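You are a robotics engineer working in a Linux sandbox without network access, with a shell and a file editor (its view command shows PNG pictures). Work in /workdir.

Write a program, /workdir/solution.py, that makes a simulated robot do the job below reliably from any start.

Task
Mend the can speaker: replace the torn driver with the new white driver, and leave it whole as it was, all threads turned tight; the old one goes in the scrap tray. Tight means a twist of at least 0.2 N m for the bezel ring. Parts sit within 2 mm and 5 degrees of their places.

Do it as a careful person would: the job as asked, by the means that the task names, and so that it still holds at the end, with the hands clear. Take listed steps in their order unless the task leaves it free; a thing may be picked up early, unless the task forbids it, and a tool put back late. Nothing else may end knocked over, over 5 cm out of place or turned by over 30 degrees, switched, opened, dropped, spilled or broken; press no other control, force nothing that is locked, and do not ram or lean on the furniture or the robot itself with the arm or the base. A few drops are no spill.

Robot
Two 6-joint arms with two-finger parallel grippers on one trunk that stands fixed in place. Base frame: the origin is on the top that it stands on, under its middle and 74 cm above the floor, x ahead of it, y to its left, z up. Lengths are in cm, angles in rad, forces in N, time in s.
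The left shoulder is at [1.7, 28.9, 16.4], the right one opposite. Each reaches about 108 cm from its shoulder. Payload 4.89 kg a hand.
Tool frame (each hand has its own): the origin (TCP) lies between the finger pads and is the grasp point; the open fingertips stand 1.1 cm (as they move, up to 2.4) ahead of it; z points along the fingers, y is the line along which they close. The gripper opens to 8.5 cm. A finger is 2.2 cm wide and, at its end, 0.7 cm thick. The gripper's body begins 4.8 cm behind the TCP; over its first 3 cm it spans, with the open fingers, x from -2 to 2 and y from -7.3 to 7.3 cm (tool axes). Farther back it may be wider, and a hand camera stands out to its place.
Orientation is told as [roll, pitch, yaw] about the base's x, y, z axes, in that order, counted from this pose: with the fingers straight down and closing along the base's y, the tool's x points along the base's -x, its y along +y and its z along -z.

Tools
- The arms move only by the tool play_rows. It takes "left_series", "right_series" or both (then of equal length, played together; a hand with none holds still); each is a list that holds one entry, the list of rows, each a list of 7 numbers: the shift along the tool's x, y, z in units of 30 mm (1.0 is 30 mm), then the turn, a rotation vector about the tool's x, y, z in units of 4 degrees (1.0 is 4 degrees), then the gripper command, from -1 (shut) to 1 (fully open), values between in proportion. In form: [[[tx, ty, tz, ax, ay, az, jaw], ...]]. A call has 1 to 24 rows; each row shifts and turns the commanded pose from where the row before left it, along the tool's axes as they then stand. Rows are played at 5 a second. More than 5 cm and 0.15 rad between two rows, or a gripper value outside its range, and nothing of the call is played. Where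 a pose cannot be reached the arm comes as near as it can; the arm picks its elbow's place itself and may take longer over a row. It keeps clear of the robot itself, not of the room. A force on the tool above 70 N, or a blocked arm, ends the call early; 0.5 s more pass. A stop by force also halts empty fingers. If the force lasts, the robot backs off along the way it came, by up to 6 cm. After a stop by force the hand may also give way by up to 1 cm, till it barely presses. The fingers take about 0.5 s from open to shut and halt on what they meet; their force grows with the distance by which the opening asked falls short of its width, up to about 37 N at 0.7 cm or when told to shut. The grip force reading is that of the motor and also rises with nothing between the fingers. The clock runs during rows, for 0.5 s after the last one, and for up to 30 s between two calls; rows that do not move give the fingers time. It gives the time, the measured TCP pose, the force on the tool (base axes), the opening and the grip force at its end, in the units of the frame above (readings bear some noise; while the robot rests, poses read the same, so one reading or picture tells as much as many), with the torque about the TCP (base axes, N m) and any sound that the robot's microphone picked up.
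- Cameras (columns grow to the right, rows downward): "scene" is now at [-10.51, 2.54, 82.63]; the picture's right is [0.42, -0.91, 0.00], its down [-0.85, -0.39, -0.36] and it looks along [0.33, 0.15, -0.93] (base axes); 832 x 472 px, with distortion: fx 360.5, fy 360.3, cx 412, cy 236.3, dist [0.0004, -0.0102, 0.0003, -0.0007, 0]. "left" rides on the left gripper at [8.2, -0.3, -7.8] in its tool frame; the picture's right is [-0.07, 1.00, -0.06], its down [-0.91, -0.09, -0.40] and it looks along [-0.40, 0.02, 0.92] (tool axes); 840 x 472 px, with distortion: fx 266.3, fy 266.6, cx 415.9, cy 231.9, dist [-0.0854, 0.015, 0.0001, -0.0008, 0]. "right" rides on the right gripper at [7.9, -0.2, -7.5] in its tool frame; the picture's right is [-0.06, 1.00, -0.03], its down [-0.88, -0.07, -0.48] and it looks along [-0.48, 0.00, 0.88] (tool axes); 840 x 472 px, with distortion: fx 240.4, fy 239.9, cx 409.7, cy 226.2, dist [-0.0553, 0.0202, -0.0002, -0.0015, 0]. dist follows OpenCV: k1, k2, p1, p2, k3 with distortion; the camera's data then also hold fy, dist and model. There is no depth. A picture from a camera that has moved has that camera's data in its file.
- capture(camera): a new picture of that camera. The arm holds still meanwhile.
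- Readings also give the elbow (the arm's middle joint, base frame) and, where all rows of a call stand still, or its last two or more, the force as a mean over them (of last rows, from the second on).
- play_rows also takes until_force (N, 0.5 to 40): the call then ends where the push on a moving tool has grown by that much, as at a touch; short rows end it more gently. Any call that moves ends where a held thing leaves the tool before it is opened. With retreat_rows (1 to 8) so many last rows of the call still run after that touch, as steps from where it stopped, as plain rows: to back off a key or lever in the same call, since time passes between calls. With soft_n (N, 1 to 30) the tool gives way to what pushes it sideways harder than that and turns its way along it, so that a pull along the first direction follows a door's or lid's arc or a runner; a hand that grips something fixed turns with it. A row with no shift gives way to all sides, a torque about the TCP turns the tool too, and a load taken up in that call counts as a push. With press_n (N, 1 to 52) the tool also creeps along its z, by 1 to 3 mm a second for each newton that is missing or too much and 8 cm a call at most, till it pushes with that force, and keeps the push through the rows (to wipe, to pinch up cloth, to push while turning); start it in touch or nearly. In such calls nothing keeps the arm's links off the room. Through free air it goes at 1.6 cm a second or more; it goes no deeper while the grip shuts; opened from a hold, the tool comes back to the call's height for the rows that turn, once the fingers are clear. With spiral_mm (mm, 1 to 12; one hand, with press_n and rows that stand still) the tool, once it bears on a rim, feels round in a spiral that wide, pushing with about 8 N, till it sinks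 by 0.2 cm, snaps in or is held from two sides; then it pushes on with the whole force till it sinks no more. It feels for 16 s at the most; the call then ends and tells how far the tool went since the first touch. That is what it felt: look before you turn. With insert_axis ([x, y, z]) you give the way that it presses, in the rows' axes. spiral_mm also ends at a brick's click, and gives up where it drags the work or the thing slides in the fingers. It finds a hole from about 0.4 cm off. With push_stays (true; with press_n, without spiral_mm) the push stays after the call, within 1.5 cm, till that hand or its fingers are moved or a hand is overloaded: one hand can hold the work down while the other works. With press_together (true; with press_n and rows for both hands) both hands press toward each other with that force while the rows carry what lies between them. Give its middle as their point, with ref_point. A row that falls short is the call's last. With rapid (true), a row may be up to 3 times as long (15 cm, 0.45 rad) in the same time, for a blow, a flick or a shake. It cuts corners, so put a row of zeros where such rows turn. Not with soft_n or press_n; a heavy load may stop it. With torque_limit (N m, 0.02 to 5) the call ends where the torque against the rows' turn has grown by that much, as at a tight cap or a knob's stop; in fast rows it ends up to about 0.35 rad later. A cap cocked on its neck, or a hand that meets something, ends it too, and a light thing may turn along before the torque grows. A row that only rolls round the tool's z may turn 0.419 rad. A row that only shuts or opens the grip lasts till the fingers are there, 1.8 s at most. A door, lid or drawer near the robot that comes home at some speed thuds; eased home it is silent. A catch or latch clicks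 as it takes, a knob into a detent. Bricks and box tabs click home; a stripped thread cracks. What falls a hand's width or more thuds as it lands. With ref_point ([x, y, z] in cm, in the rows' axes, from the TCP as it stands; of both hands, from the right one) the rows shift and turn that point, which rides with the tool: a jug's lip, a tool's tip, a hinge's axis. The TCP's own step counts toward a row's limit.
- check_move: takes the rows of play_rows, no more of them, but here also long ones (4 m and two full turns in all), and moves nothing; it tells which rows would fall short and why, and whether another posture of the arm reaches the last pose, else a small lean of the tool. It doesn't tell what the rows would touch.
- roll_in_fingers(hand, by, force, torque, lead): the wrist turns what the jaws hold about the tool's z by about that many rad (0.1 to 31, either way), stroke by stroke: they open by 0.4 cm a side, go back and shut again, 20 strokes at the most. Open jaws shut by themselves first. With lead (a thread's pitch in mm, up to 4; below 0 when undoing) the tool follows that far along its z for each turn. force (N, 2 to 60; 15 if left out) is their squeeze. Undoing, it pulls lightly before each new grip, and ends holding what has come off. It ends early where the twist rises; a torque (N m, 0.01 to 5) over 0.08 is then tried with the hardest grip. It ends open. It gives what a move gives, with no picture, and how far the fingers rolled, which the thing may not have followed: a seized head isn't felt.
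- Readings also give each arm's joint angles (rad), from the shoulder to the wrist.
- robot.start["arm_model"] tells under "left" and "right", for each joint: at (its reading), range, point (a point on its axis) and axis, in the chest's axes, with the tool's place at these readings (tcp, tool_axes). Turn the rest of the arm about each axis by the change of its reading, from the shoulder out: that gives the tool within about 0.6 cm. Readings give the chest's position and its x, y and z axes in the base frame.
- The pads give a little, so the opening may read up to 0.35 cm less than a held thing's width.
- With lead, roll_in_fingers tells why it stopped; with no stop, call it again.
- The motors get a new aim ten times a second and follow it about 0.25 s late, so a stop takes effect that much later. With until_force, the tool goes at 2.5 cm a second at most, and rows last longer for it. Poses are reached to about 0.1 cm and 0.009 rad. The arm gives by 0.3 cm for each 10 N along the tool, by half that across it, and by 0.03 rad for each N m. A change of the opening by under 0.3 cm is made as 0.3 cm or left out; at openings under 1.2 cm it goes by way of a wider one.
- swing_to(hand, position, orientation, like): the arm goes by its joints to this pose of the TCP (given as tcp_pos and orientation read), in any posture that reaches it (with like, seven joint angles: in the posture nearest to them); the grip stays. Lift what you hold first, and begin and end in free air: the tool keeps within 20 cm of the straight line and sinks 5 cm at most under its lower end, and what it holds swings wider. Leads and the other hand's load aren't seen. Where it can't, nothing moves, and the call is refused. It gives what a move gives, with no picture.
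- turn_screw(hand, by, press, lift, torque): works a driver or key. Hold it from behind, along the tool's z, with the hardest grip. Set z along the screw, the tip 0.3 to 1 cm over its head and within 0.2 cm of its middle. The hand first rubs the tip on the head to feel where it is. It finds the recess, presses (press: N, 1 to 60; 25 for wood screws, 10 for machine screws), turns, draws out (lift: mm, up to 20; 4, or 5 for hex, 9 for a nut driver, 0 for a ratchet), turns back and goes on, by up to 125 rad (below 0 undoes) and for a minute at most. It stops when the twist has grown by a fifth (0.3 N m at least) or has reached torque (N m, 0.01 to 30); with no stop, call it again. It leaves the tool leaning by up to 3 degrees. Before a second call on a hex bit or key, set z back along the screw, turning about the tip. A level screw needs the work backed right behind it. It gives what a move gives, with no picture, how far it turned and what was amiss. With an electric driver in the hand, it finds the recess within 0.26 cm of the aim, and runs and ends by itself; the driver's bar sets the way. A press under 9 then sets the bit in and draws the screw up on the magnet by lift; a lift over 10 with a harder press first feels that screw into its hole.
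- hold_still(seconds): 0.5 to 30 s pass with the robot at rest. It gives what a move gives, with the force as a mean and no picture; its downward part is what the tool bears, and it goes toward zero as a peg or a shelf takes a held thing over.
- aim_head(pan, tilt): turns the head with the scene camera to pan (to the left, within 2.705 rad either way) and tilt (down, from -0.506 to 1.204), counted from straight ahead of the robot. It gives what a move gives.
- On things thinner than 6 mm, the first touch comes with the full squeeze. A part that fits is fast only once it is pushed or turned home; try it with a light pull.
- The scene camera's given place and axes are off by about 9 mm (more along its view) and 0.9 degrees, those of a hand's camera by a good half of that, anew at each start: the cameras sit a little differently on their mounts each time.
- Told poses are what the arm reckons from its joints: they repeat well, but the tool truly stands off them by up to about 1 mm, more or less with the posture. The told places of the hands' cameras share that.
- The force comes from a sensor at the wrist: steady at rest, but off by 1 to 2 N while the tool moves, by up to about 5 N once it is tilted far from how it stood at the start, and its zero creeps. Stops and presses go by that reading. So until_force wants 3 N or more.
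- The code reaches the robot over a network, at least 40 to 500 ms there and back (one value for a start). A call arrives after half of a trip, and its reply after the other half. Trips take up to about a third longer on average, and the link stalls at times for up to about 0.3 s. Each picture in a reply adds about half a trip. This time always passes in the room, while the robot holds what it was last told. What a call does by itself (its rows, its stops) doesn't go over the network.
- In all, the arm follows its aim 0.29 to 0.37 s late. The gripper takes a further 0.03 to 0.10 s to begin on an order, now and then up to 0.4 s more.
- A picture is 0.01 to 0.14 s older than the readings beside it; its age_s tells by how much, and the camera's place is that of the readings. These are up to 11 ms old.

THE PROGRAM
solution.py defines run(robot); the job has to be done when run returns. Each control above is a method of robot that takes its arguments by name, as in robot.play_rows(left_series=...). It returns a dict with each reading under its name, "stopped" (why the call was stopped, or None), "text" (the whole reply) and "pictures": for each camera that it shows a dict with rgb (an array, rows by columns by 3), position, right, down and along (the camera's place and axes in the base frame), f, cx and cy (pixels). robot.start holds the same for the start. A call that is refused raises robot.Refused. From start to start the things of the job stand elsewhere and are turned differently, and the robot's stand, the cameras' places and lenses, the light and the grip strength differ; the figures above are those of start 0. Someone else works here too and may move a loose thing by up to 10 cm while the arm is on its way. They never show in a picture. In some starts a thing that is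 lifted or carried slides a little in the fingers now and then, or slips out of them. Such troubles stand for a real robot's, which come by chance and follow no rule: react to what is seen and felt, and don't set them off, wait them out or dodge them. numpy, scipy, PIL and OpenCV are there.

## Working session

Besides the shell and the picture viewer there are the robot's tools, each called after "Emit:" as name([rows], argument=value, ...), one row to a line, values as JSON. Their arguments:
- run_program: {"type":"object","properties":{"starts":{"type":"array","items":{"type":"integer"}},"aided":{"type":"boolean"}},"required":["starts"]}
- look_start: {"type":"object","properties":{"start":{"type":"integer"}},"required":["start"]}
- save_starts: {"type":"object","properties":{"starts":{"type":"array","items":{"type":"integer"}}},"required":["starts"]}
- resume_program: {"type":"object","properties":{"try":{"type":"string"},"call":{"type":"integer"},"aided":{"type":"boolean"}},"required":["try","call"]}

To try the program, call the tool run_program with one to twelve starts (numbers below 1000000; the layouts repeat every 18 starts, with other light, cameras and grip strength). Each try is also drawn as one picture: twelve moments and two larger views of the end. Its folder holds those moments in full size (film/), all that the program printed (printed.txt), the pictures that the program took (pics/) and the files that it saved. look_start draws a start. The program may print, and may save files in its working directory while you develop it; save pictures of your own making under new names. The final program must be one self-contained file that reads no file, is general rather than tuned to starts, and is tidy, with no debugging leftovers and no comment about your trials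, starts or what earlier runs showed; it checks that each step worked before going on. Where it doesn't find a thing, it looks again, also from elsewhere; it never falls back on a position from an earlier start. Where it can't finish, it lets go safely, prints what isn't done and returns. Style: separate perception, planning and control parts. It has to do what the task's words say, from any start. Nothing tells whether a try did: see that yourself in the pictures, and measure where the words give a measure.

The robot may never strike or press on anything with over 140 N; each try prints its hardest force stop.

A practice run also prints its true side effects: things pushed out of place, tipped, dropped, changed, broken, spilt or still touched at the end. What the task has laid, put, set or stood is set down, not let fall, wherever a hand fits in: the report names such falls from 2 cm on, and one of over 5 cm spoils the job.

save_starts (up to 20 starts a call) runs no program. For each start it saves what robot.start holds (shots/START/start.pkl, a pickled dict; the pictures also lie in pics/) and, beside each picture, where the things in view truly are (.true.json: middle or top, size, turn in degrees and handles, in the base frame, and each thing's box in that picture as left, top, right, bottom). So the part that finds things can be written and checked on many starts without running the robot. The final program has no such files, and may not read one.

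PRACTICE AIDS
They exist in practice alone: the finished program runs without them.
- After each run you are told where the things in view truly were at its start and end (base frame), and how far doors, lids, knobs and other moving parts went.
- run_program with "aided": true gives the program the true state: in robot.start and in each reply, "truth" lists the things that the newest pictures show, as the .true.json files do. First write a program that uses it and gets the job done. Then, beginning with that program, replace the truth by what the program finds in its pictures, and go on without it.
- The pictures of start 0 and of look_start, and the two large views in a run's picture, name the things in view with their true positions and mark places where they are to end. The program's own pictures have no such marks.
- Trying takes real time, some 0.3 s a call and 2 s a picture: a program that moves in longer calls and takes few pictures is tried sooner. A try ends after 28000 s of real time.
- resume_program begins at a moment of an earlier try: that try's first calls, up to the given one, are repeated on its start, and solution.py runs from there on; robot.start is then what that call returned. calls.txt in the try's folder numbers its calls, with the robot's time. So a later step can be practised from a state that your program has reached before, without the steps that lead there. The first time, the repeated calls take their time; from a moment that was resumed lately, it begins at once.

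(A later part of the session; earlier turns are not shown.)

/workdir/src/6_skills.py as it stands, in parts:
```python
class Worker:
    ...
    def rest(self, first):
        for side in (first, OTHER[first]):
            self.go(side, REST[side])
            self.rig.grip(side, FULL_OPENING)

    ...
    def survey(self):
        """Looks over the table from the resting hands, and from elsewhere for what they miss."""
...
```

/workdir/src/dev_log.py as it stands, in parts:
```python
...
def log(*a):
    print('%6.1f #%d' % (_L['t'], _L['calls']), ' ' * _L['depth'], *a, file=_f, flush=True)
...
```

Emit:
run_program(starts=[0,1,7,9,10,12,13,14], aided=true)

```text
start 0: the program ran to its end; ended at 703 s after 424 calls; force stops 0; side effects: cs body is still touched; cs bezel is still touched; picture: runs/017_start0/film.png
truly, at the start (base frame, cm): can speaker middle [12.6, -0.5, 2.9], turned 111.0 degrees; white driver middle [3.9, -26.5, 2.2], turned 177.0 degrees; domed grille middle [12.7, -0.5, 6.9], turned 111.0 degrees; bezel ring middle [12.6, -0.5, 6.3], turned 111.0 degrees; scrap top [4.7, 19.8, 0.4], turned 97.0 degrees; full-range driver middle [27.1, -42.6, 1.3], turned 61.0 degrees
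truly, at the end (base frame, cm): can speaker middle [17.1, 0.2, 2.9], turned 103.0 degrees; domed grille middle [17.1, 0.2, 7.0], turned 102.0 degrees; bezel ring middle [17.1, 0.2, 6.3], turned -157.0 degrees; torn driver middle [5.4, 19.4, 1.7], turned 121.0 degrees; scrap top [4.7, 19.9, 0.4], turned 97.0 degrees; scrap tray middle [4.7, 19.9, 0.9], turned 97.0 degrees; spares board middle [11.7, -22.9, 0.4], turned 78.0 degrees; leaflet middle [-19.0, -4.7, 12.5], turned 92.0 degrees
Not done: the bezel ring does not get tight

start 1: the program ran to its end; ended at 772 s after 465 calls; force stops 0; side effects: none; picture: runs/017_start1/film.png
truly, at the start (base frame, cm): can speaker middle [12.3, -4.3, 2.4], turned 67.0 degrees; white driver middle [-0.3, -12.3, 1.7], turned -153.0 degrees; domed grille middle [12.3, -4.3, 6.3], turned 67.0 degrees; bezel ring middle [12.3, -4.3, 5.7], turned 67.0 degrees; scrap top [12.4, 20.3, 0.0], turned 118.0 degrees
truly, at the end (base frame, cm): can speaker middle [12.4, -4.2, 2.4], turned 60.0 degrees; domed grille middle [12.3, -4.3, 6.3], turned 56.0 degrees; bezel ring middle [12.4, -4.2, 5.7], turned 80.0 degrees; torn driver middle [13.1, 18.7, 1.2], turned 76.0 degrees; scrap top [12.4, 20.3, 0.0], turned 118.0 degrees; scrap tray middle [12.4, 20.3, 0.5], turned 118.0 degrees; full-range driver middle [22.0, -38.9, 0.8], turned 95.0 degrees

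start 7: the program ran to its end; ended at 604 s after 398 calls; force stops 0; side effects: cs body is still touched; cs bezel is still touched; picture: runs/017_start7/film.png
truly, at the start (base frame, cm): can speaker middle [21.1, 5.4, 2.3], turned -62.0 degrees; white driver middle [13.2, 22.9, 1.5], turned -119.0 degrees; domed grille middle [21.1, 5.4, 6.7], turned -62.0 degrees; bezel ring middle [21.1, 5.4, 6.0], turned -62.0 degrees; scrap top [14.5, -9.6, -0.4], turned -129.0 degrees; leaflet middle [42.4, 14.1, 12.2], turned -105.0 degrees
truly, at the end (base frame, cm): can speaker middle [20.9, 5.8, 2.4], turned -87.0 degrees; domed grille middle [20.8, 5.8, 6.7], turned -85.0 degrees; bezel ring middle [20.9, 5.9, 6.1], turned -76.0 degrees; torn driver middle [14.8, -9.4, 1.0], turned -62.0 degrees; scrap top [14.5, -9.6, -0.4], turned -129.0 degrees; scrap tray middle [14.5, -9.6, 0.2], turned -129.0 degrees; spares board middle [17.6, 26.1, -0.3], turned -82.0 degrees; leaflet middle [43.9, 13.5, 12.2], turned -106.0 degrees
Not done: the bezel ring does not get tight

start 9: the program ran to its end; ended at 842 s after 423 calls; force stops 0; side effects: none; picture: runs/017_start9/film.png
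truly, at the start (base frame, cm): can speaker middle [9.7, -7.3, 2.1], turned -137.0 degrees; white driver middle [15.0, -2.8, 0.6], turned -172.0 degrees; domed grille middle [9.7, -7.3, 6.0], turned -137.0 degrees; bezel ring middle [9.7, -7.3, 5.4], turned -137.0 degrees; scrap top [10.3, -21.7, -0.3], turned -81.0 degrees; leaflet middle [37.1, 4.8, 12.6], turned -95.0 degrees
truly, at the end (base frame, cm): can speaker middle [9.7, -7.3, 2.1], turned -140.0 degrees; domed grille middle [9.7, -7.3, 6.0], turned -135.0 degrees; bezel ring middle [9.7, -7.3, 5.4], turned -110.0 degrees; torn driver middle [10.7, -21.4, 1.0], turned -142.0 degrees; scrap top [10.3, -21.7, -0.3], turned -81.0 degrees; leaflet middle [37.1, 4.8, 12.6], turned -95.0 degrees; spares board middle [13.2, 23.1, -0.2], turned -66.0 degrees; scrap tray middle [10.3, -21.7, 0.3], turned -81.0 degrees

start 10: the program ran to its end; ended at 299 s after 177 calls; force stops 0; side effects: the hand isn't clear of cs driver; picture: runs/017_start10/film.png
truly, at the start (base frame, cm): can speaker middle [19.1, 3.4, 2.4], turned 121.0 degrees; white driver middle [17.8, -11.3, 0.8], turned 12.0 degrees; domed grille middle [19.1, 3.4, 6.4], turned 121.0 degrees; bezel ring middle [19.1, 3.4, 5.8], turned 121.0 degrees; scrap top [9.0, 17.3, -0.1], turned 116.0 degrees
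truly, at the end (base frame, cm): can speaker middle [19.1, 3.4, 2.4], turned 121.0 degrees; white driver middle [17.8, -11.1, 0.8], turned 12.0 degrees; domed grille middle [25.0, -2.0, 0.2], turned 123.0 degrees; bezel ring middle [27.3, 6.3, 0.7], turned 6.0 degrees; torn driver middle [9.8, 15.9, 1.2], turned 119.0 degrees; scrap top [9.0, 17.4, -0.1], turned 116.0 degrees; spares board middle [11.3, -23.1, 0.0], turned 69.0 degrees; scrap tray middle [9.0, 17.4, 0.5], turned 116.0 degrees; leaflet middle [-18.7, -4.5, 12.1], turned 87.0 degrees; full-range driver middle [27.4, -46.4, 0.8], turned 54.0 degrees
Not done: the left hand did not get hold of the white driver

start 12: the program ran to its end; ended at 798 s after 458 calls; force stops 0; side effects: cs body is still touched; cs bezel is still touched; cs scrap is still touched; picture: runs/017_start12/film.png
truly, at the start (base frame, cm): can speaker middle [13.9, 3.3, 2.1], turned -15.0 degrees; white driver middle [13.9, 15.5, 1.5], turned 144.0 degrees; domed grille middle [13.9, 3.3, 6.1], turned -15.0 degrees; bezel ring middle [13.9, 3.3, 5.5], turned -15.0 degrees; scrap top [9.4, -17.8, -0.3], turned -97.0 degrees; leaflet middle [33.5, -1.3, 11.6], turned -89.0 degrees
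truly, at the end (base frame, cm): can speaker middle [17.9, 3.6, 2.2], turned -29.0 degrees; domed grille middle [17.9, 3.6, 6.2], turned -24.0 degrees; bezel ring middle [17.9, 3.6, 5.6], turned -3.0 degrees; torn driver middle [9.7, -15.1, 0.9], turned -16.0 degrees; scrap top [9.1, -18.1, -0.3], turned -97.0 degrees; leaflet middle [33.5, -1.3, 11.6], turned -89.0 degrees; spares board middle [5.7, 20.5, -0.3], turned -87.0 degrees; scrap tray middle [9.1, -18.1, 0.2], turned -97.0 degrees
Not done: the bezel ring does not get tight

start 13: the program ran to its end; ended at 109 s after 65 calls; force stops 0; side effects: none; picture: runs/017_start13/film.png
truly, at the start (base frame, cm): can speaker middle [2.9, 11.5, 3.0], turned 112.0 degrees; white driver middle [1.3, -20.4, 2.1], turned 155.0 degrees; domed grille middle [2.9, 11.5, 7.4], turned 112.0 degrees; bezel ring middle [2.9, 11.5, 6.8], turned -125.0 degrees; scrap top [13.5, 28.1, 0.2], turned 93.0 degrees
truly, at the end (base frame, cm): can speaker middle [15.0, 7.9, 3.0], turned 117.0 degrees; white driver middle [1.3, -20.4, 2.1], turned 155.0 degrees; domed grille middle [15.0, 8.0, 7.4], turned 117.0 degrees; bezel ring middle [15.0, 7.9, 6.8], turned -120.0 degrees; scrap top [13.5, 28.1, 0.2], turned 93.0 degrees; full-range driver middle [26.5, -37.8, 1.3], turned 67.0 degrees; spares board middle [10.0, -17.0, 0.3], turned 83.0 degrees; scrap tray middle [13.5, 28.1, 0.8], turned 93.0 degrees
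Not done: the left hand has no room above the can

start 14: the program ran to its end; ended at 36 s after 24 calls; force stops 0; side effects: none; picture: runs/017_start14/film.png
truly, at the start (base frame, cm): can speaker middle [10.4, 1.4, 3.0], turned 98.0 degrees; white driver middle [4.7, -25.7, 2.1], turned -9.0 degrees; domed grille middle [10.4, 1.4, 7.4], turned 98.0 degrees; bezel ring middle [10.4, 1.4, 6.8], turned 98.0 degrees; scrap top [6.6, 15.4, 0.2], turned 101.0 degrees
truly, at the end (base frame, cm): can speaker middle [10.4, 1.4, 3.0], turned 98.0 degrees; white driver middle [4.7, -25.7, 2.1], turned -9.0 degrees; domed grille middle [10.4, 1.4, 7.4], turned 98.0 degrees; bezel ring middle [10.4, 1.4, 6.8], turned 98.0 degrees; scrap top [6.6, 15.4, 0.2], turned 101.0 degrees; spares board middle [12.0, -25.6, 0.3], turned 98.0 degrees; scrap tray middle [6.6, 15.4, 0.8], turned 101.0 degrees
Not done: there is no clear way for the right hand
```

```bash
cd /workdir; for s in 0 1 7 9 10 12 13 14; do echo == $s; grep "mount\| look \|TRUTH\|FAIL\|SOUND\| lower(" runs/017_start$s/log.txt | grep -A99 "mount\|FAIL" | sed 's/  */ /g; s/array//g; s/.name.: .bezel ring.,//; s/^ *[0-9.]* #[0-9]* //; s/lower(\[[^]]*\]/lower(/' | cut -c1-250; done
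```

```text
== 0
mount (([-0.39, -0.44, 0.45]), ([0.73, 0.76, 0.4 ])) (([-0.11, 0.41, 0.19]), ([0.56, 0.66, 0.12])) [12.66 -0.5 7.57] 1.013 { 'centre': [12.6, -0.5, 6.3], 'size': [5.6, 5.6, 2.5], 'yaw': 111.0, 'tilt': 0, 'foot_top_z': [5.1, 7.6]}
look can pic 25 moved [-0.02 -0.02 0. ] err [ 0.04 -0.02 -0.03] score 0.92
lower( 0.50) -> -0.01 
look can pic 28 moved [0.12 0.05 0. ] err [ 0. -0.04 -0.03] score 0.93
lower( 0.50) -> 0.10 
look can pic 31 moved [ 0.07 -0.09 0. ] err [ 0.06 -0.07 -0.03] score 0.79
lower( 0.50) -> 0.00 
look can pic 34 moved [-0.1 0.11 0. ] err [-0.04 0.04 -0.03] score 0.86
lower( 0.50) -> -0.06 
look white driver pic 37 moved [0.11 0.39 0.28] err [0.01 0.09 0.25] score 0.97
look white driver pic 38 moved [ 0.01 -0.03 0. ] err [0.06 0.08 0.05] score 0.99
look can pic 38 moved [ 0.02 -0.07 0. ] err [-0.03 -0.03 -0.03] score 0.86
lower( 2.40) -> 0.04 
look grille pic 41 moved [-0. -0.08 0. ] err [ 0.08 -0.02 -0.03] score 0.82
look grille pic 42 moved [0.05 0.02 0. ] err [ 0.09 0. -0.04] score 0.42
look can pic 42 moved [-0.01 -0. 0. ] err [-0.04 -0.03 -0.03] score 0.87
lower( 0.70) -> 0.03 
look bezel ring pic 45 moved [-0.06 -0.09 0. ] err [ 0.04 -0.04 -0.03] score 0.96
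look bezel ring pic 46 moved [-0. 0.06 0. ] err [ 0.03 -0.04 0.01] score 0.96
look can pic 46 moved [-0.05 -0.04 0. ] err [-0.08 -0.07 -0.03] score 0.57
lower( 2.40) -> 0.39 
look can pic 49 moved [ 0.03 -0.09 0. ] err [-0.06 -0.06 -0.03] score 0.81
STOP stopped in row 8 (right hand): the torque grew by the amount asked; the commanded pose is now the measured one
STOP stopped in row 9 (right hand): the torque grew by the amount asked; the commanded pose is now the measured one
STOP stopped in row 2 (right hand): the torque grew by the amount asked; the commanded pose is now the measured one
STOP stopped in row 3 (right hand): the torque grew by the amount asked; the commanded pose is now the measured one
STOP stopped in row 2 (right hand): the torque grew by the amount asked; the commanded pose is now the measured one
STOP stopped in row 4 (right hand): the torque grew by the amount asked; the commanded pose is now the measured one
STOP stopped in row 2 (right hand): the torque grew by the amount asked; the commanded pose is now the measured one
STOP stopped in row 3 (right hand): the torque grew by the amount asked; the commanded pose is now the measured one
STOP stopped in row 2 (right hand): the torque grew by the amount asked; the commanded pose is now the measured one
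STOP stopped in row 3 (right hand): the torque grew by the amount asked; the commanded pose is now the measured one
STOP stopped in row 2 (right hand): the torque grew by the amount asked; the commanded pose is now the measured one
STOP stopped in row 4 (right hand): the torque grew by the amount asked; the commanded pose is now the measured one
STOP stopped in row 2 (right hand): the torque grew by the amount asked; the commanded pose is now the measured one
STOP stopped in row 3 (right hand): the torque grew by the amount asked; the commanded pose is now the measured one
STOP stopped in row 2 (right hand): the torque grew by the amount asked; the commanded pose is now the measured one
STOP stopped in row 3 (right hand): the torque grew by the amount asked; the commanded pose is now the measured one
STOP stopped in row 2 (right hand): the torque grew by the amount asked; the commanded pose is now the measured one
STOP stopped in row 3 (right hand): the torque grew by the amount asked; the commanded pose is now the measured one
STOP stopped in row 2 (right hand): the torque grew by the amount asked; the commanded pose is now the measured one
STOP stopped in row 3 (right hand): the torque grew by the amount asked; the commanded pose is now the measured one
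STOP stopped in row 2 (right hand): the torque grew by the amount asked; the commanded pose is now the measured one
STOP stopped in row 3 (right hand): the torque grew by the amount asked; the commanded pose is now the measured one
FAIL tighten() the bezel ring does not get tight
== 1
mount (([ 0.17, -0.1 , 0.22]), ([ 0.07, -0.39, 0.28])) (([-0.13, 0.34, -0.02]), ([ 0.06, -0.12, 0.54])) [12.25 -4.28 6.87] 0.977 { 'centre': [12.3, -4.3, 5.7], 'size': [5.4, 5.4, 2.4], 'yaw': 67.0, 'tilt': 0, 'foot_top_z': [4.5, 6.9]}
look can pic 25 moved [-0.01 -0.01 0. ] err [-0.06 0.01 -0.06] score 0.95
lower( 0.50) -> -0.02 
look can pic 28 moved [ 0.01 -0.04 0. ] err [-0.02 -0.02 -0.06] score 0.96
lower( 0.50) -> -0.09 
look can pic 31 moved [0.08 0.05 0. ] err [ 0.03 0.05 -0.06] score 0.81
lower( 0.50) -> 0.04 
look can pic 34 moved [-0.01 -0.01 0. ] err [ 0.02 0.04 -0.06] score 0.86
lower( 0.50) -> -0.01 
look white driver pic 37 moved [0.18 0.23 0.39] err [-0.12 -0.07 0.44] score 0.98
look white driver pic 38 moved [-0. -0.03 0. ] err [-0.08 -0.03 0.02] score 0.92
look can pic 38 moved None err score 0.00
TRUTH USED
lower( 2.40) -> 0.28 
lower( 0.58) -> 0.25 
lower( 0.55) -> 0.33 
lower( 0.63) -> 0.25 
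lower( 0.55) -> 0.30 
lower( 0.60) -> 0.24 
lower( 0.54) -> 0.25 
look grille pic 41 moved None err score -0.04
TRUTH USED
look grille pic 42 moved [0.54 0.61 0. ] err [ 0.05 0.13 -0.03] score 0.56
look can pic 42 moved [-0.08 -0.03 0. ] err [-0.08 -0.03 0. ] score 0.94
lower( 0.70) -> 0.00 
look bezel ring pic 45 moved [-0.02 -0.03 0. ] err [ 0.03 0.02 -0.06] score 0.97
look bezel ring pic 46 moved [ 0.01 -0.03 0. ] err [ 0.02 -0.06 -0.08] score 0.91
look can pic 46 moved [ 0.02 -0.06 0. ] err [-0.06 -0.09 0. ] score 0.71
lower( 2.40) -> 0.18 
look can pic 49 moved [-0.07 0.1 0. ] err [-0.13 0.01 0. ] score 0.94
STOP stopped in row 4 (right hand): the torque grew by the amount asked; the commanded pose is now the measured one
STOP stopped in row 5 (right hand): the torque grew by the amount asked; the commanded pose is now the measured one
STOP stopped in row 2 (right hand): the torque grew by the amount asked; the commanded pose is now the measured one
STOP stopped in row 3 (right hand): the torque grew by the amount asked; the commanded pose is now the measured one
STOP stopped in row 2 (right hand): the torque grew by the amount asked; the commanded pose is now the measured one
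STOP stopped in row 3 (right hand): the torque grew by the amount asked; the commanded pose is now the measured one
STOP stopped in row 2 (right hand): the torque grew by the amount asked; the commanded pose is now the measured one
STOP stopped in row 7 (right hand): the torque grew by the amount asked; the commanded pose is now the measured one
STOP stopped in row 2 (right hand): the torque grew by the amount asked; the commanded pose is now the measured one
STOP stopped in row 5 (right hand): the torque grew by the amount asked; the commanded pose is now the measured one
STOP stopped in row 2 (right hand): the torque grew by the amount asked; the commanded pose is now the measured one
STOP stopped in row 4 (right hand): the torque grew by the amount asked; the commanded pose is now the measured one
STOP stopped in row 2 (right hand): the torque grew by the amount asked; the commanded pose is now the measured one
STOP stopped in row 5 (right hand): the torque grew by the amount asked; the commanded pose is now the measured one
STOP stopped in row 2 (right hand): the torque grew by the amount asked; the commanded pose is now the measured one
STOP stopped in row 5 (right hand): the torque grew by the amount asked; the commanded pose is now the measured one
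look can pic 52 moved [-0.08 -0.31 0. ] err [-0.07 -0.01 0. ] score 0.95
lower( 0.50) -> 0.06 
== 7
mount (([-0.06, -0.1 , 0.23]), ([-0.2 , 0.07, -0.38])) (([-0.23, -0.2 , 0.31]), ([ 0.4 , 0.86, -0.91])) [21.09 5.38 7.39] 1.091 { 'centre': [21.1, 5.4, 6.0], 'size': [6.0, 6.0, 2.6], 'yaw': -62.0, 'tilt': 0, 'foot_top_z': [4.7, 7.4]}
look can pic 27 moved [ 0.01 -0.01 0. ] err [ 0. -0.04 0.01] score 0.89
lower( 0.50) -> 0.19 
look can pic 30 moved [0.06 0. 0. ] err [0.03 0.09 0.01] score 0.77
lower( 0.50) -> 0.02 
look can pic 33 moved [ 0. -0.04 0. ] err [0.03 0.05 0.01] score 0.86
lower( 0.50) -> -0.05 
look white driver pic 36 moved [ 0.13 -0.2 0.52] err [-0.17 0.1 0.53] score 0.99
look white driver pic 37 moved [0.21 0.09 0. ] err [-0.02 0.1 0.05] score 0.99
look can pic 37 moved [-0.04 0.01 0. ] err [-0.01 0.07 0.01] score 0.74
lower( 2.40) -> 0.02 
look grille pic 40 moved [ 0.06 -0. 0. ] err [0.09 0.07 0.01] score 0.76
look grille pic 41 moved [0. 0.01 0. ] err [ 0.15 0.06 -0. ] score 0.52
look can pic 41 moved [-0. -0.03 0. ] err [-0.01 0.04 0.01] score 0.86
lower( 0.70) -> 0.14 
look bezel ring pic 44 moved [ 0.02 -0.13 0. ] err [ 0. -0.04 0.01] score 0.94
look bezel ring pic 45 moved [ 0.05 -0.09 0. ] err [-0.03 -0.18 -0.04] score 0.81
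look can pic 45 moved [-0.03 -0.02 0. ] err [-0.05 0.01 0.01] score 0.50
lower( 2.40) -> 0.28 
look can pic 48 moved [-0.03 -0. 0. ] err [-0.08 -0.09 0.01] score 0.84
STOP stopped in row 15 (right hand): the torque grew by the amount asked; the commanded pose is now the measured on
STOP stopped in row 12 (right hand): the torque grew by the amount asked; the commanded pose is now the measured on
STOP stopped in row 2 (right hand): the torque grew by the amount asked; the commanded pose is now the measured one
STOP stopped in row 3 (right hand): the torque grew by the amount asked; the commanded pose is now the measured one
STOP stopped in row 2 (right hand): the torque grew by the amount asked; the commanded pose is now the measured one
STOP stopped in row 3 (right hand): the torque grew by the amount asked; the commanded pose is now the measured one
STOP stopped in row 2 (right hand): the torque grew by the amount asked; the commanded pose is now the measured one
STOP stopped in row 3 (right hand): the torque grew by the amount asked; the commanded pose is now the measured one
STOP stopped in row 2 (right hand): the torque grew by the amount asked; the commanded pose is now the measured one
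STOP stopped in row 3 (right hand): the torque grew by the amount asked; the commanded pose is now the measured one
STOP stopped in row 2 (right hand): the torque grew by the amount asked; the commanded pose is now the measured one
STOP stopped in row 3 (right hand): the torque grew by the amount asked; the commanded pose is now the measured one
STOP stopped in row 2 (right hand): the torque grew by the amount asked; the commanded pose is now the measured one
STOP stopped in row 3 (right hand): the torque grew by the amount asked; the commanded pose is now the measured one
STOP stopped in row 2 (right hand): the torque grew by the amount asked; the commanded pose is now the measured one
STOP stopped in row 3 (right hand): the torque grew by the amount asked; the commanded pose is now the measured one
STOP stopped in row 2 (right hand): the torque grew by the amount asked; the commanded pose is now the measured one
STOP stopped in row 4 (right hand): the torque grew by the amount asked; the commanded pose is now the measured one
STOP stopped in row 2 (right hand): the torque grew by the amount asked; the commanded pose is now the measured one
STOP stopped in row 3 (right hand): the torque grew by the amount asked; the commanded pose is now the measured one
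STOP stopped in row 2 (right hand): the torque grew by the amount asked; the commanded pose is now the measured one
STOP stopped in row 4 (right hand): the torque grew by the amount asked; the commanded pose is now the measured one
STOP stopped in row 5 (right hand): the torque grew by the amount asked; the commanded pose is now the measured one
STOP stopped in row 2 (right hand): the torque grew by the amount asked; the commanded pose is now the measured one
STOP stopped in row 3 (right hand): the torque grew by the amount asked; the commanded pose is now the measured one
STOP stopped in row 2 (right hand): the torque grew by the amount asked; the commanded pose is now the measured one
STOP stopped in row 4 (right hand): the torque grew by the amount asked; the commanded pose is now the measured one
FAIL tighten() the bezel ring does not get tight
== 9
mount (([-0.04, 0.24, -0.05]), ([ 0.23, 0.02, -0.78])) (([-0.06, 0.07, -0.38]), ([ 0.59, -0.05, 0.93])) [ 9.68 -7.29 6.63] 0.974 { 'centre': [9.7, -7.3, 5.4], 'size': [5.4, 5.4, 2.4], 'yaw': -137.0, 'tilt': 0, 'foot_top_z': [4.2, 6.6]}
look can pic 25 moved [-0.05 0.05 0. ] err [-0.07 0.06 0.02] score 0.94
lower( 0.50) -> 0.02 
look can pic 28 moved [ 0.04 -0.07 0. ] err [ 0.06 -0.06 0.02] score 0.88
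lower( 0.50) -> 0.07 
look can pic 31 moved [0.04 0.05 0. ] err [0.05 0.06 0.02] score 0.78
lower( 0.50) -> 0.05 
look can pic 34 moved [-0.04 -0.07 0. ] err [ 0.01 -0.01 0.02] score 0.87
lower( 0.50) -> 0.01 
look white driver pic 37 moved [-0.06 -0.07 0.29] err [-0.06 -0.07 0.31] score 0.98
look white driver pic 38 moved [-0.01 0.07 0. ] err [0. 0.06 0. ] score 0.98
look can pic 38 moved [-0.01 0.05 0. ] err [0. 0.04 0.02] score 0.87
lower( 2.40) -> -0.01 
look grille pic 41 moved [0.03 0.06 0. ] err [0.18 0.11 0.02] score 0.78
look grille pic 42 moved [ 0. -0. 0.] err [ 0.16 0.08 -0.04] score 0.53
look can pic 42 moved [ 0.06 -0.02 0. ] err [0.06 0.02 0.02] score 0.92
lower( 0.70) -> 0.28 
lower( 0.58) -> -0.01 
look bezel ring pic 45 moved [-0.08 0.08 0. ] err [-0.04 0.03 0.02] score 0.94
look bezel ring pic 46 moved [-0.05 -0.01 0. ] err [-0.04 0. 0.01] score 0.94
look can pic 46 moved [-0.03 0.01 0. ] err [0.04 0.03 0.02] score 0.66
lower( 2.40) -> 0.34 
look can pic 49 moved [0.16 0.05 0. ] err [0.1 0.08 0.02] score 0.84
STOP stopped in row 3 (left hand): the torque grew by the amount asked; the commanded pose is now the measured one
STOP stopped in row 12 (left hand): the torque grew by the amount asked; the commanded pose is now the measured one
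look can pic 52 moved [0.01 0.01 0. ] err [ 0.03 -0. 0.02] score 0.90
lower( 0.50) -> 0.36 
== 10
mount (([-0.12, -0.07, 0.79]), ([ 0.06, -0.66, -1.49])) (([-0.26, 0.23, -0.24]), ([-0.06, 0.28, -0.32])) [19.13 3.42 7.02] 1.002 { 'centre': [19.1, 3.4, 5.8], 'size': [5.6, 5.6, 2.4], 'yaw': 121.0, 'tilt': 0, 'foot_top_z': [4.6, 7.0]}
look can pic 27 moved [-0.02 -0.03 0. ] err [ 0. -0. 0.] score 0.90
lower( 0.50) -> -0.11 
look can pic 30 moved [-0.02 -0.01 0. ] err [-0.01 -0.01 0. ] score 0.80
lower( 0.50) -> -0.01 
look can pic 33 moved [-0.03 0.07 0. ] err [-0.05 0.05 0. ] score 0.85
lower( 0.50) -> 0.40 
look white driver pic 36 moved [-0.3 -0.16 0.49] err [-0.2 -0.06 0.5 ] score 0.99
FAIL shut_on(left white driver) the left hand did not get hold of the white driver
== 12
mount (([ 0.12, -0.55, -0.06]), ([ 0.23, -0.01, 0.15])) (([-0.39, 0.08, -0.03]), ([ 0.37, -0.17, 0.77])) [13.88 3.33 6.81] 0.999 { 'centre': [13.9, 3.3, 5.5], 'size': [5.5, 5.5, 2.4], 'yaw': -15.0, 'tilt': 0, 'foot_top_z': [4.3, 6.7]}
look can pic 25 moved [-0.07 0.02 0. ] err [-0.1 0.05 0.02] score 0.95
lower( 0.50) -> -0.01 
look can pic 28 moved [0.06 0.01 0. ] err [-0.02 0.04 0.02] score 0.95
lower( 0.50) -> -0.01 
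look can pic 31 moved [0.12 0.04 0. ] err [0.14 0.06 0.02] score 0.83
lower( 0.50) -> 0.00 
look can pic 34 moved [-0.13 -0.07 0. ] err [ 0.01 -0.01 0.02] score 0.91
lower( 0.50) -> -0.01 
look white driver pic 37 moved [-0.01 -0.02 0.29] err [-0.11 -0.02 0.3 ] score 0.98
look white driver pic 38 moved [ 0.07 -0.05 0. ] err [-0.09 0.07 0.07] score 0.99
look can pic 38 moved [0.03 0.06 0. ] err [0.04 0.05 0.02] score 0.84
lower( 2.40) -> -0.02 
look grille pic 41 moved [-0.03 0.08 0. ] err [0.03 0.04 0.02] score 0.81
look grille pic 42 moved [ 0. -0. 0.] err [0.1 0.01 0.02] score 0.59
look can pic 42 moved [ 0.01 -0.01 0. ] err [0.05 0.04 0.02] score 0.93
lower( 0.70) -> -0.00 
look bezel ring pic 45 moved [ 0.13 -0.12 0. ] err [ 0. -0.06 0.02] score 0.98
look bezel ring pic 46 moved [-0.01 -0.04 0. ] err [-0.09 -0.08 0.02] score 0.94
look can pic 46 moved [-0.09 0.02 0. ] err [-0.04 0.06 0.02] score 0.71
lower( 2.40) -> 0.35 
look can pic 49 moved [0.11 0.17 0. ] err [0.07 0.13 0.02] score 0.89
STOP stopped in row 8 (left hand): the torque grew by the amount asked; the commanded pose is now the measured one
STOP stopped in row 4 (left hand): the torque grew by the amount asked; the commanded pose is now the measured one
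STOP stopped in row 2 (left hand): the torque grew by the amount asked; the commanded pose is now the measured one
STOP stopped in row 3 (left hand): the torque grew by the amount asked; the commanded pose is now the measured one
STOP stopped in row 2 (left hand): the torque grew by the amount asked; the commanded pose is now the measured one
STOP stopped in row 4 (left hand): the torque grew by the amount asked; the commanded pose is now the measured one
STOP stopped in row 2 (left hand): the torque grew by the amount asked; the commanded pose is now the measured one
STOP stopped in row 3 (left hand): the torque grew by the amount asked; the commanded pose is now the measured one
STOP stopped in row 2 (left hand): the torque grew by the amount asked; the commanded pose is now the measured one
STOP stopped in row 4 (left hand): the torque grew by the amount asked; the commanded pose is now the measured one
STOP stopped in row 2 (left hand): the torque grew by the amount asked; the commanded pose is now the measured one
STOP stopped in row 4 (left hand): the torque grew by the amount asked; the commanded pose is now the measured one
STOP stopped in row 2 (left hand): the torque grew by the amount asked; the commanded pose is now the measured one
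STOP stopped in row 3 (left hand): the torque grew by the amount asked; the commanded pose is now the measured one
STOP stopped in row 2 (left hand): the torque grew by the amount asked; the commanded pose is now the measured one
STOP stopped in row 3 (left hand): the torque grew by the amount asked; the commanded pose is now the measured one
STOP stopped in row 2 (left hand): the torque grew by the amount asked; the commanded pose is now the measured one
STOP stopped in row 3 (left hand): the torque grew by the amount asked; the commanded pose is now the measured one
STOP stopped in row 2 (left hand): the torque grew by the amount asked; the commanded pose is now the measured one
STOP stopped in row 4 (left hand): the torque grew by the amount asked; the commanded pose is now the measured one
STOP stopped in row 2 (left hand): the torque grew by the amount asked; the commanded pose is now the measured one
STOP stopped in row 2 (left hand): the torque grew by the amount asked; the commanded pose is now the measured one
STOP stopped in row 3 (left hand): the torque grew by the amount asked; the commanded pose is now the measured one
STOP stopped in row 5 (left hand): the torque grew by the amount asked; the commanded pose is now the measured one
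FAIL tighten() the bezel ring does not get tight
== 13
mount (([-0.33, -0.55, -0.41]), ([-0.3 , 0.64, -0.68])) (([-0.12, 0.24, -0.29]), ([ 1.12, -0.61, -1.18])) [ 2.86 11.45 8.23] 1.101 { 'centre': [2.9, 11.5, 6.8], 'size': [6.1, 6.1, 2.7], 'yaw': -125.0, 'tilt': 0, 'foot_top_z': [5.5, 8.2]}
look can pic 25 moved [ 0.07 -0.04 0. ] err [ 0.04 -0.09 0.07] score 0.82
lower( 0.50) -> 0.00 
FAIL feel_top(left) the left hand has no room above the can
== 14
FAIL go(right [ 9.75 4.29 20.44 -1.31 -0.3 ]) there is no clear way for the right hand
```

```bash
cd /workdir && for s in 0 1; do grep -A200 "tighten_ring" runs/017_start$s/log.txt | grep "Vise\|stroke" | sed 's/  */ /g' | cut -c1-200 | head -30; done
```

```text
 468.0 #289 Vise(left t63 y15 -30..60)
 499.2 #304 stroke(1.05 -0.52 0.34 0.09 0.20) -> [1.56 False] F[ 0.2 -1.6 3.6] M[-0.1 -0.09 0.07] u[-0.5 0.8 0.3] -0.05 | F[-5.3 0.3 0.5] M[-0.01 -0.33 -0.03]
 510.1 #308 stroke(1.05 -0.52 0.29 0.09 0.20) -> [1.57 False] F[ 1.2 -0.3 0.4] M[ 0.06 -0.22 0.06] u[-0.5 0.4 0.4] -0.03 | F[-6.1 -1.2 1.1] M[-0.06 -0.19 -0.04]
 520.5 #312 stroke(1.05 -0.52 0.24 0.09 0.20) -> [1.57 False] F[ 2.7 -1.1 -0.2] M[ 0.05 -0.13 0.07] u[0. 0.3 0.8] -0.03 | F[-7.4 -0.8 0.9] M[-0.02 -0.26 -0.09]
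 532.0 #316 stroke(1.05 -0.52 0.19 0.09 0.20) -> [1.57 False] F[ 3.6 -1.3 2.6] M[-0.1 -0.14 0.08] u[-0.4 0.4 0.2] -0.04 | F[-6.5 -1.2 1.5] M[ 0.15 -0.42 -0.08]
 543.3 #320 stroke(1.05 -0.52 0.14 0.09 0.20) -> [1.57 False] F[ 1. -2.8 0.7] M[-0.01 -0.01 0.06] u[-0.2 0. 0.7] -0.01 | F[-6.8 -0.5 0.8] M[-0.04 -0.28 -0.08]
 553.9 #324 stroke(1.05 -0.52 0.09 0.09 0.20) -> [1.57 False] F[ 4.3 -0.2 2.9] M[ 0.07 -0.22 0.01] u[-0.8 0.6 -0.1] -0.06 | F[-7.2 -1.4 0.1] M[-0.08 -0.14 0.01]
 565.2 #328 stroke(1.05 -0.52 0.04 0.09 0.20) -> [1.57 False] F[ 1.3 -0.2 -0.1] M[ 0.06 -0.06 0.03] u[-0.4 0.7 0.2] -0.03 | F[-6.3 -0.9 0.4] M[-0.03 -0.18 -0.09]
 575.7 #332 stroke(1.05 -0.52 0.00 0.09 0.20) -> [1.57 False] F[ 3.4 -0.8 3.4] M[ 0.11 -0.06 0.06] u[-0.4 1.2 0.5] -0.06 | F[-5.9 -0.9 0.2] M[-0.07 -0.33 0.05]
 587.8 #336 stroke(1.05 -0.52 0.00 0.09 0.20) -> [1.57 False] F[ 1.2 0.5 -1.7] M[ 0.09 -0.13 0.03] u[-0.1 0.7 0.7] -0.03 | F[-6.5 -1.6 3.9] M[ 0.08 -0.41 0.03]
 596.7 #340 stroke(1.05 -0.52 0.00 0.09 0.20) -> [0.46 True] F[-1.6 -0.4 2.2] M[-0.08 0.02 -0.34] u[0.1 0.8 0.7] -0.03 | F[-4.1 -1.5 0.1] M[ 0.03 -0.24 0.24]
 605.4 #344 stroke(1.05 -0.52 0.00 0.03 0.45) -> [0.20 True] F[0. 0.2 1.6] M[-0.02 0.04 0.01] u[-0.2 0.6 0.5] -0.03 | F[-3.8 0. 1.1] M[-0.05 -0.33 -0.01]
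 610.3 #348 stroke(1.05 -0.52 0.00 0.09 0.20) -> [0.03 True] F[-1.2 -0.9 1.1] M[-0.02 0.08 -0.36] u[-0.4 0.8 0.6] -0.03 | F[-4.2 -1.4 0.6] M[ 0.05 -0.22 0.28]
 615.3 #352 stroke(1.05 -0.52 0.00 0.03 0.45) -> [0.02 True] F[-0.3 0.8 0.9] M[-0.11 -0.01 0.03] u[-0.4 0.8 1. ] -0.05 | F[-4.1 -1.3 0.5] M[ 0.05 -0.28 -0.01]
 620.0 #356 stroke(1.05 -0.52 0.00 0.09 0.20) -> [0.02 True] F[-0.3 1.7 0.2] M[-0.16 0.02 -0.2 ] u[-0.3 0.3 0.8] -0.03 | F[-4.7 -1.7 -0.1] M[ 0.11 -0.15 0.2 ]
 625.0 #360 stroke(1.05 -0.52 0.00 0.03 0.45) -> [0.02 True] F[1.2 2. 0.7] M[ 0. -0.02 -0.03] u[-0.2 1. 0.8] -0.05 | F[-5.6 -3.1 1.5] M[ 0.07 -0.36 -0.07]
 629.6 #364 stroke(1.05 -0.52 0.00 0.09 0.20) -> [0.02 True] F[-1.6 1.1 0.9] M[-0.25 0.1 -0.37] u[0.2 0.6 0.9] 0.00 | F[-4. -1.7 -0.2] M[ 0.12 -0.21 0.34]
 634.6 #368 stroke(1.05 -0.52 0.00 0.03 0.45) -> [0.02 True] F[-1. 0.2 0.6] M[-0.03 0. 0.01] u[0.1 0.2 0.2] 0.00 | F[-4.3 -1. 0.2] M[ 0.01 -0.15 -0.05]
 639.3 #372 stroke(1.05 -0.52 0.00 0.09 0.20) -> [0.01 True] F[-0.1 0.5 0.9] M[-0.17 0.14 -0.02] u[-0.7 0.1 0.3] -0.03 | F[-5.3 -1.4 0.8] M[ 0.11 -0.26 -0.02]
 644.2 #376 stroke(1.05 -0.52 0.00 0.03 0.45) -> [0.01 True] F[-1. 0.9 0.5] M[-0.02 -0.03 0.01] u[0.5 0.6 1.1] 0.01 | F[-3.5 -2. -0.2] M[ 0.1 -0.21 -0.07]
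 648.9 #380 stroke(1.05 -0.52 0.00 0.09 0.20) -> [0.01 True] F[-1.1 0.6 0.5] M[-0.11 -0.08 -0.36] u[-0.1 0.1 0.4] -0.01 | F[-3.1 -1.4 0.3] M[ 0.16 -0.11 0.29]
 653.8 #384 stroke(1.05 -0.52 0.00 0.03 0.45) -> [0.02 True] F[1.9 0.8 0.9] M[0.02 0.05 0.08] u[0. 0.2 0.9] -0.01 | F[-5.6 -2.8 2. ] M[ 0.02 -0.53 -0.21]
 658.5 #388 stroke(1.05 -0.52 0.00 0.09 0.20) -> [0.02 True] F[0.8 0.7 1. ] M[-0.09 -0.02 -0.16] u[-0.4 0.7 0.9] -0.04 | F[-4.6 -2.6 0.2] M[ 0.11 -0.3 0.02]
 663.4 #392 stroke(1.05 -0.52 0.00 0.03 0.45) -> [0.02 True] F[-0.1 0.8 0.5] M[-0.04 -0.02 0.07] u[-0.4 0.4 0.6] -0.04 | F[-3.8 -1.5 0.3] M[ 0.02 -0.28 -0.11]
 668.3 #396 stroke(1.05 -0.52 0.00 0.09 0.20) -> [0.01 True] F[0. 0.3 1. ] M[-0.12 0.02 -0.01] u[0. 0.4 0.8] -0.02 | F[-3.1 -1. 0. ] M[ 0.02 -0.25 -0.06]
 673.2 #400 stroke(1.05 -0.52 0.00 0.03 0.45) -> [0.01 True] F[0.7 0.4 1.5] M[-0.11 0. -0.01] u[-0.1 0.8 0.5] -0.03 | F[-3.8 -1.3 0. ] M[ 0.03 -0.18 -0.06]
 677.9 #404 stroke(1.05 -0.52 0.00 0.09 0.20) -> [0.01 True] F[0.3 1.5 0.7] M[-0.07 -0.14 -0.13] u[0.2 0.4 0.5] -0.01 | F[-4.7 -2.3 0.6] M[ 0.1 -0.24 0.02]
 682.8 #408 stroke(1.05 -0.52 0.00 0.03 0.45) -> [0.02 True] F[-0.2 0. 0.8] M[-0.07 -0.01 -0.01] u[0.6 0.4 0.8] 0.02 | F[-3.4 -1.3 0.3] M[ 0. -0.28 -0.08]
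 687.6 #412 stroke(1.05 -0.52 0.00 0.09 0.20) -> [0.01 True] F[0.7 0.6 0.9] M[-0.11 0.08 0. ] u[-0.1 0. 0.6] -0.02 | F[-3.7 -1.3 0.2] M[ 0.04 -0.31 -0.05]
 692.5 #416 stroke(1.05 -0.52 0.00 0.03 0.45) -> [0.01 True] F[1.5 1.3 0.5] M[-0.04 0.03 0.06] u[-0.2 0.5 0.6] -0.02 | F[-4.3 -2.6 2.2] M[ 0.06 -0.36 -0.21]
 525.7 #323 Vise(left t63 y70 30..110)
 557.9 #338 stroke(1.92 0.52 0.34 0.09 0.20) -> [1.39 False] F[-0.7 -1.1 0.8] M[0.11 0.06 0.03] u[-0.5 0.8 0.1] -0.05 | F[-0.2 -0.5 2.6] M[-0.15 -0.03 -0.08]
 568.1 #342 stroke(1.92 0.52 0.30 0.09 0.20) -> [1.39 False] F[-1.1 1.3 1. ] M[-0.18 -0.05 -0.02] u[ 0. 0.6 -0.5] -0.02 | F[-0.6 -3.2 1.5] M[ 0.35 -0.02 0.04]
 578.3 #346 stroke(1.92 0.52 0.26 0.09 0.20) -> [1.39 False] F[ 2.5 -1.2 5.4] M[0.06 0.05 0.02] u[-0.2 0.3 -0.1] -0.03 | F[-1.9 -2.4 -1.1] M[-0.14 -0.11 0.09]
 589.0 #350 stroke(1.92 0.52 0.21 0.09 0.20) -> [1.39 False] F[-1.2 -2. 1.1] M[ 0.09 -0.21 0. ] u[-0.2 0. -0.1] -0.04 | F[-0.1 1.1 -0.8] M[-0.21 0.2 0.03]
 599.1 #354 stroke(1.92 0.52 0.17 0.09 0.20) -> [1.39 False] F[-0.7 1.3 1.2] M[-0.02 0.06 0.02] u[-0.5 0.4 0.1] -0.05 | F[-0.4 -3.7 0.4] M[ 0.07 -0.21 0.01]
 609.2 #358 stroke(1.92 0.52 0.12 0.09 0.20) -> [1.39 False] F[-1.5 -1.9 3.8] M[0.34 0.16 0.02] u[-0.3 0.3 0. ] -0.04 | F[-2.2 -3. -0.5] M[-0.26 0. 0.07]
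 619.3 #362 stroke(1.92 0.52 0.08 0.09 0.20) -> [1.39 False] F[ 2.1 -1.3 6.4] M[ 0.23 0.2 -0.02] u[-0.1 0.1 0.2] -0.03 | F[-2.8 -6.5 -0.4] M[-0.46 -0.17 0.13]
 629.8 #366 stroke(1.92 0.52 0.03 0.09 0.20) -> [1.40 False] F[-1.9 -3.7 4.9] M[-0.02 -0.17 -0.01] u[0.2 0.6 0.4] -0.01 | F[-1.6 0.7 -0.9] M[0.01 0.19 0.13]
 637.2 #370 stroke(1.92 0.52 0.00 0.09 0.20) -> [0.13 True] F[1.7 5.1 0.3] M[-0.15 0. -0.06] u[0.2 0.2 0.1] -0.02 | F[-1.1 -6. -0.1] M[ 0.08 -0.11 0.17]
 642.8 #374 stroke(1.92 0.52 0.00 0.03 0.45) -> [0.04 True] F[0.2 4. 0.3] M[-0.23 0.18 0.09] u[-0.1 0.5 0.1] -0.03 | F[-1.7 -4.5 1.4] M[ 0.26 -0.2 0.02]
 648.8 #378 stroke(1.92 0.52 0.00 0.09 0.20) -> [0.01 True] F[1.8 3.6 0.1] M[-0.17 0.07 -0.01] u[0.1 0.2 0.4] -0.03 | F[-2.4 -4.2 0.3] M[ 0.29 -0.16 0.05]
 654.1 #382 stroke(1.92 0.52 0.00 0.03 0.45) -> [0.02 True] F[-0.4 0.1 0.9] M[ 0.05 -0.21 -0.13] u[0.1 0.2 0.4] -0.03 | F[-1.3 -0.7 -0.4] M[-0.05 0.1 0.24]
 659.2 #386 stroke(1.92 0.52 0.00 0.09 0.20) -> [0.02 True] F[1. 1.1 0.4] M[ 0.22 -0.17 -0.36] u[ 0. 0.4 -0.2] -0.03 | F[-2.1 -2.6 -0.7] M[-0.18 0.11 0.37]
 664.9 #390 stroke(1.92 0.52 0.00 0.03 0.45) -> [0.01 True] F[1.3 3.9 0.3] M[-0.17 0.24 -0.17] u[0. 0.8 0.4] -0.02 | F[-3.3 -4.5 1.3] M[ 0.23 -0.48 0.17]
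 670.4 #394 stroke(1.92 0.52 0.00 0.09 0.20) -> [0.01 True] F[-0.3 -1. 1.2] M[-0.18 -0.09 -0.05] u[0. 0.4 0.5] -0.03 | F[-1.3 0.2 -0.8] M[ 0.1 -0.01 0.11]
 677.2 #398 stroke(1.92 0.52 0.00 0.03 0.45) -> [0.09 True] F[-0.6 0.4 0.4] M[-0.1 0.02 -0.06] u[0.4 0.4 0.4] -0.01 | F[ 0.2 -1.3 -0.3] M[ 0.08 -0.11 0.14]
 682.4 #402 stroke(1.92 0.52 0.00 0.09 0.20) -> [0.01 True] F[0.8 2.2 0. ] M[ 0.06 0.08 -0.08] u[0.2 0.7 0.2] -0.03 | F[-2.4 -3.4 -0.1] M[-0.07 -0.14 0.06]
 688.2 #406 stroke(1.92 0.52 0.00 0.03 0.45) -> [0.08 True] F[-0.2 0.3 0.1] M[-0.12 0.03 -0.05] u[0.2 0.7 0.6] -0.01 | F[-1.1 -1.1 -1.5] M[-0.05 -0.03 0.1 ]
 693.3 #410 stroke(1.92 0.52 0.00 0.09 0.20) -> [0.02 True] F[ 0.6 -0.1 0.8] M[-0.14 -0.12 -0.35] u[0.1 0.6 0.3] -0.02 | F[-2. -1.1 -0.8] M[0.11 0.09 0.46]
 698.9 #414 stroke(1.92 0.52 0.00 0.03 0.45) -> [0.06 True] F[0.3 1.4 0.1] M[-0.08 0.03 -0.11] u[-0.2 0.8 0.5] -0.04 | F[-1.5 -1.5 0.6] M[ 0.03 -0.11 0.13]
 704.0 #418 stroke(1.92 0.52 0.00 0.09 0.20) -> [0.01 True] F[-0.8 0.8 0.5] M[-0.3 -0.07 -0.04] u[0. 0.6 0.2] -0.02 | F[ 0.3 -1.3 -0.2] M[ 0.29 0.11 -0.01]
 709.6 #422 stroke(1.92 0.52 0.00 0.03 0.45) -> [0.06 True] F[0.7 0.9 0.6] M[-0.09 0.06 -0.21] u[0.3 0.9 0.2] 0.00 | F[-2.6 -1.8 0.3] M[ 0.05 -0.18 0.29]
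 714.8 #426 stroke(1.92 0.52 0.00 0.09 0.20) -> [0.02 True] F[0.6 0.7 0.4] M[-0.17 0.11 -0.05] u[0. 0.6 0.5] -0.02 | F[-1.3 -0.7 -1. ] M[ 0.18 -0.14 0.07]
 720.6 #430 stroke(1.92 0.52 0.00 0.03 0.45) -> [0.07 True] F[ 0.8 -0.5 0.2] M[ 0.06 0.04 -0.34] u[0. 0.7 0.1] -0.02 | F[-1.7 -1. -0.6] M[-0.17 0.01 0.33]
```

```bash
cd /workdir && cat > lg.sh <<'EOF'
#!/bin/bash
# lg.sh run pattern before after
grep -v "STOP stopped\| rest(\|survey()" runs/$1/log.txt | grep -m${5:-1} -B$3 -A$4 "$2" | sed 's/  */ /g; s/-> None//' | cut -c1-170
EOF
chmod +x lg.sh; ./lg.sh 017_start1 "look can pic 38" 12 3; ./lg.sh 017_start1 "look grille pic 41" 12 14; echo; ./lg.sh 017_start7 "truth leaflet" 12 0; grep Vise runs/017_start7/log.txt; echo; ./lg.sh 017_start10 "> 0.40" 6 6; echo; ./lg.sh 017_start12 "truth scrap tray" 3 0; grep "found scrap\|Vise" runs/017_start12/log.txt
```

```text
 359.3 #197 reach_for(left white driver -0.44 0.42)
 363.9 #199 go(left [ 2.35 -13.98 9.99 -0.44 0.42])  
 363.9 #199 sight(left white driver)
 363.9 #200 look white driver pic 37 moved [0.18 0.23 0.39] err [-0.12 -0.07 0.44] score 0.98
 373.1 #206 shut_on(left white driver)  w 4.25 [ 0.33 -12.71 4.35 -0.44 0.42] [-2.3 -0.3 1.4]
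 373.1 #206 note_taken(left white driver [ -0.42 -12.37 0.44 0. 0.98])
 374.7 #207 seat(Carry(left* t24 -25>-25 [17.02 -4.06 3.35]))
 377.8 #208 go(left [20.04 -5.45 12.86 -0.44 0.42])  
 377.8 #209 truth white driver [19.3, -5.0, 10.2] yaw -152.0 tilt 0
 377.8 #209 check_grip()
 377.8 #209 look white driver pic 38 moved [-0. -0.03 0. ] err [-0.08 -0.03 0.02] score 0.92
 377.8 #209 -> 0.03 
 377.8 #209 look can pic 38 moved None err score 0.00
 377.8 #209 TRUTH USED
 385.5 #213 touch(left 3.40) -> 7.60 F[-3.3 0.6 6.6] M[-0.13 -0.35 0. ]
 385.5 #213 lower([17.75 -4.4 7.32 -0.44 0.42] 2.40) -> 0.28 
 434.4 #256 go(left [30. 16. 36. 0. 0.5])  
 438.4 #258 go(right [ 30. -16. 36. 0. 0.5])  
 438.4 #259 truth white driver [16.9, -4.1, 4.6] yaw -149.0 tilt 0
 438.4 #260 note_places([. .] [scrap tray spares board can]) -> [] 
 438.4 #260 fit(grille)
 438.4 #260 planned(grille [[17. -4.1 5.66 0. 0.98]]) -> Carry(left t0 45>45 [17. -4.1 5.66]) 
 438.4 #260 take(Carry(left t0 45>45 [17. -4.1 5.66]) grille)
 438.4 #260 go(right [ 30. -16. 36. 0. 0.5])  
 438.4 #260 reach_for(left grille 0.79 0.00)
 442.9 #262 go(left [18.76 5.75 7.43 0.79 0. ])  
 442.9 #262 sight(left grille)
 442.9 #263 truth domed grille [23.7, 4.4, 0.2] yaw 72.0 tilt 0
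 442.9 #263 look grille pic 41 moved None err score -0.04
 442.9 #263 TRUTH USED
 452.1 #269 shut_on(left grille)  w 4.64 [23.7 4.46 1.86 0.79 0. ] [-0.4 0.3 0.9]
 452.1 #269 note_taken(left grille [23.7 4.4 -0.4 0. 0.98])
 453.7 #270 seat(Carry(left t0 45>45 [17. -4.1 5.66]))
 455.7 #271 go(left [18.77 -2.27 13.52 0.79 0. ])  
 455.7 #272 truth domed grille [19.2, -1.8, 11.9] yaw 73.0 tilt 0
 455.7 #272 check_grip()
 455.7 #272 look grille pic 42 moved [0.54 0.61 0. ] err [ 0.05 0.13 -0.03] score 0.56
 455.7 #272 -> 0.82 
 455.7 #272 look can pic 42 moved [-0.08 -0.03 0. ] err [-0.08 -0.03 0. ] score 0.94
 464.3 #278 touch(left 1.70) -> 7.92 F[ 0.8 -0.1 2.1] M[ 0.1 -0.2 0.02]
 464.3 #278 lower([16.38 -4.69 7.92 0.79 0. ] 0.70) -> 0.00 
 464.3 #278 let_go()
 468.0 #281 -> [16.87 -4.14 5.67 -0. 0.98] 

  81.0 #61   Vise(left t63 y55 10..100)
 378.4 #251   Vise(left t63 y55 10..100)

 266.6 #153 shut_on(right torn driver)  w 4.32 [19.03 3.45 7.59 -0.09 0. ] [ 0.2 -0.4 0.3]
 266.6 #153 note_taken(right torn driver [19.05 3.45 3.41 0. 1. ])
 268.1 #154 set_down(Carry(right t0 -5>-5 [ 9.73 15.94 -0.1 ]))
 268.1 #154 go(left [30. 16. 36. 0. 0.5])  
 271.5 #155 go(right [ 9.71 15.94 7.48 -0.09 0. ])  
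 278.6 #161 touch(right 1.50) -> 4.48 F[-0.1 -1.2 4.7] M[-0.16 0.03 0.01]
 278.6 #161 lower([ 9.71 15.94 4.08 -0.09 0. ] 0.50) -> 0.40 
 278.6 #161 let_go()
 281.9 #164 -> [ 9.73 15.94 0.3 -0. 1. ] 
 285.0 #165 go(right [ 30. -16. 36. 0. 0.5])  
 286.2 #166 go(left [30. 16. 36. 0. 0.5])  
 286.2 #167 truth torn driver [9.8, 15.9, 1.2] yaw 119.0 tilt 0
 286.2 #168 found brass driver None err 

   8.4 #8      found scrap tray [  9.97 -17.25   0.     1.45   1.01] err [0.57 0.55 0.7 ]
  56.2 #39      found scrap tray [  9.75 -17.48  -0.68   1.44   1.01] err [0.35 0.32 0.02]
 127.2 #83   Vise(right t63 y-70 -110..-30)
 518.0 #303   Vise(right t63 y-70 -110..-30)
```

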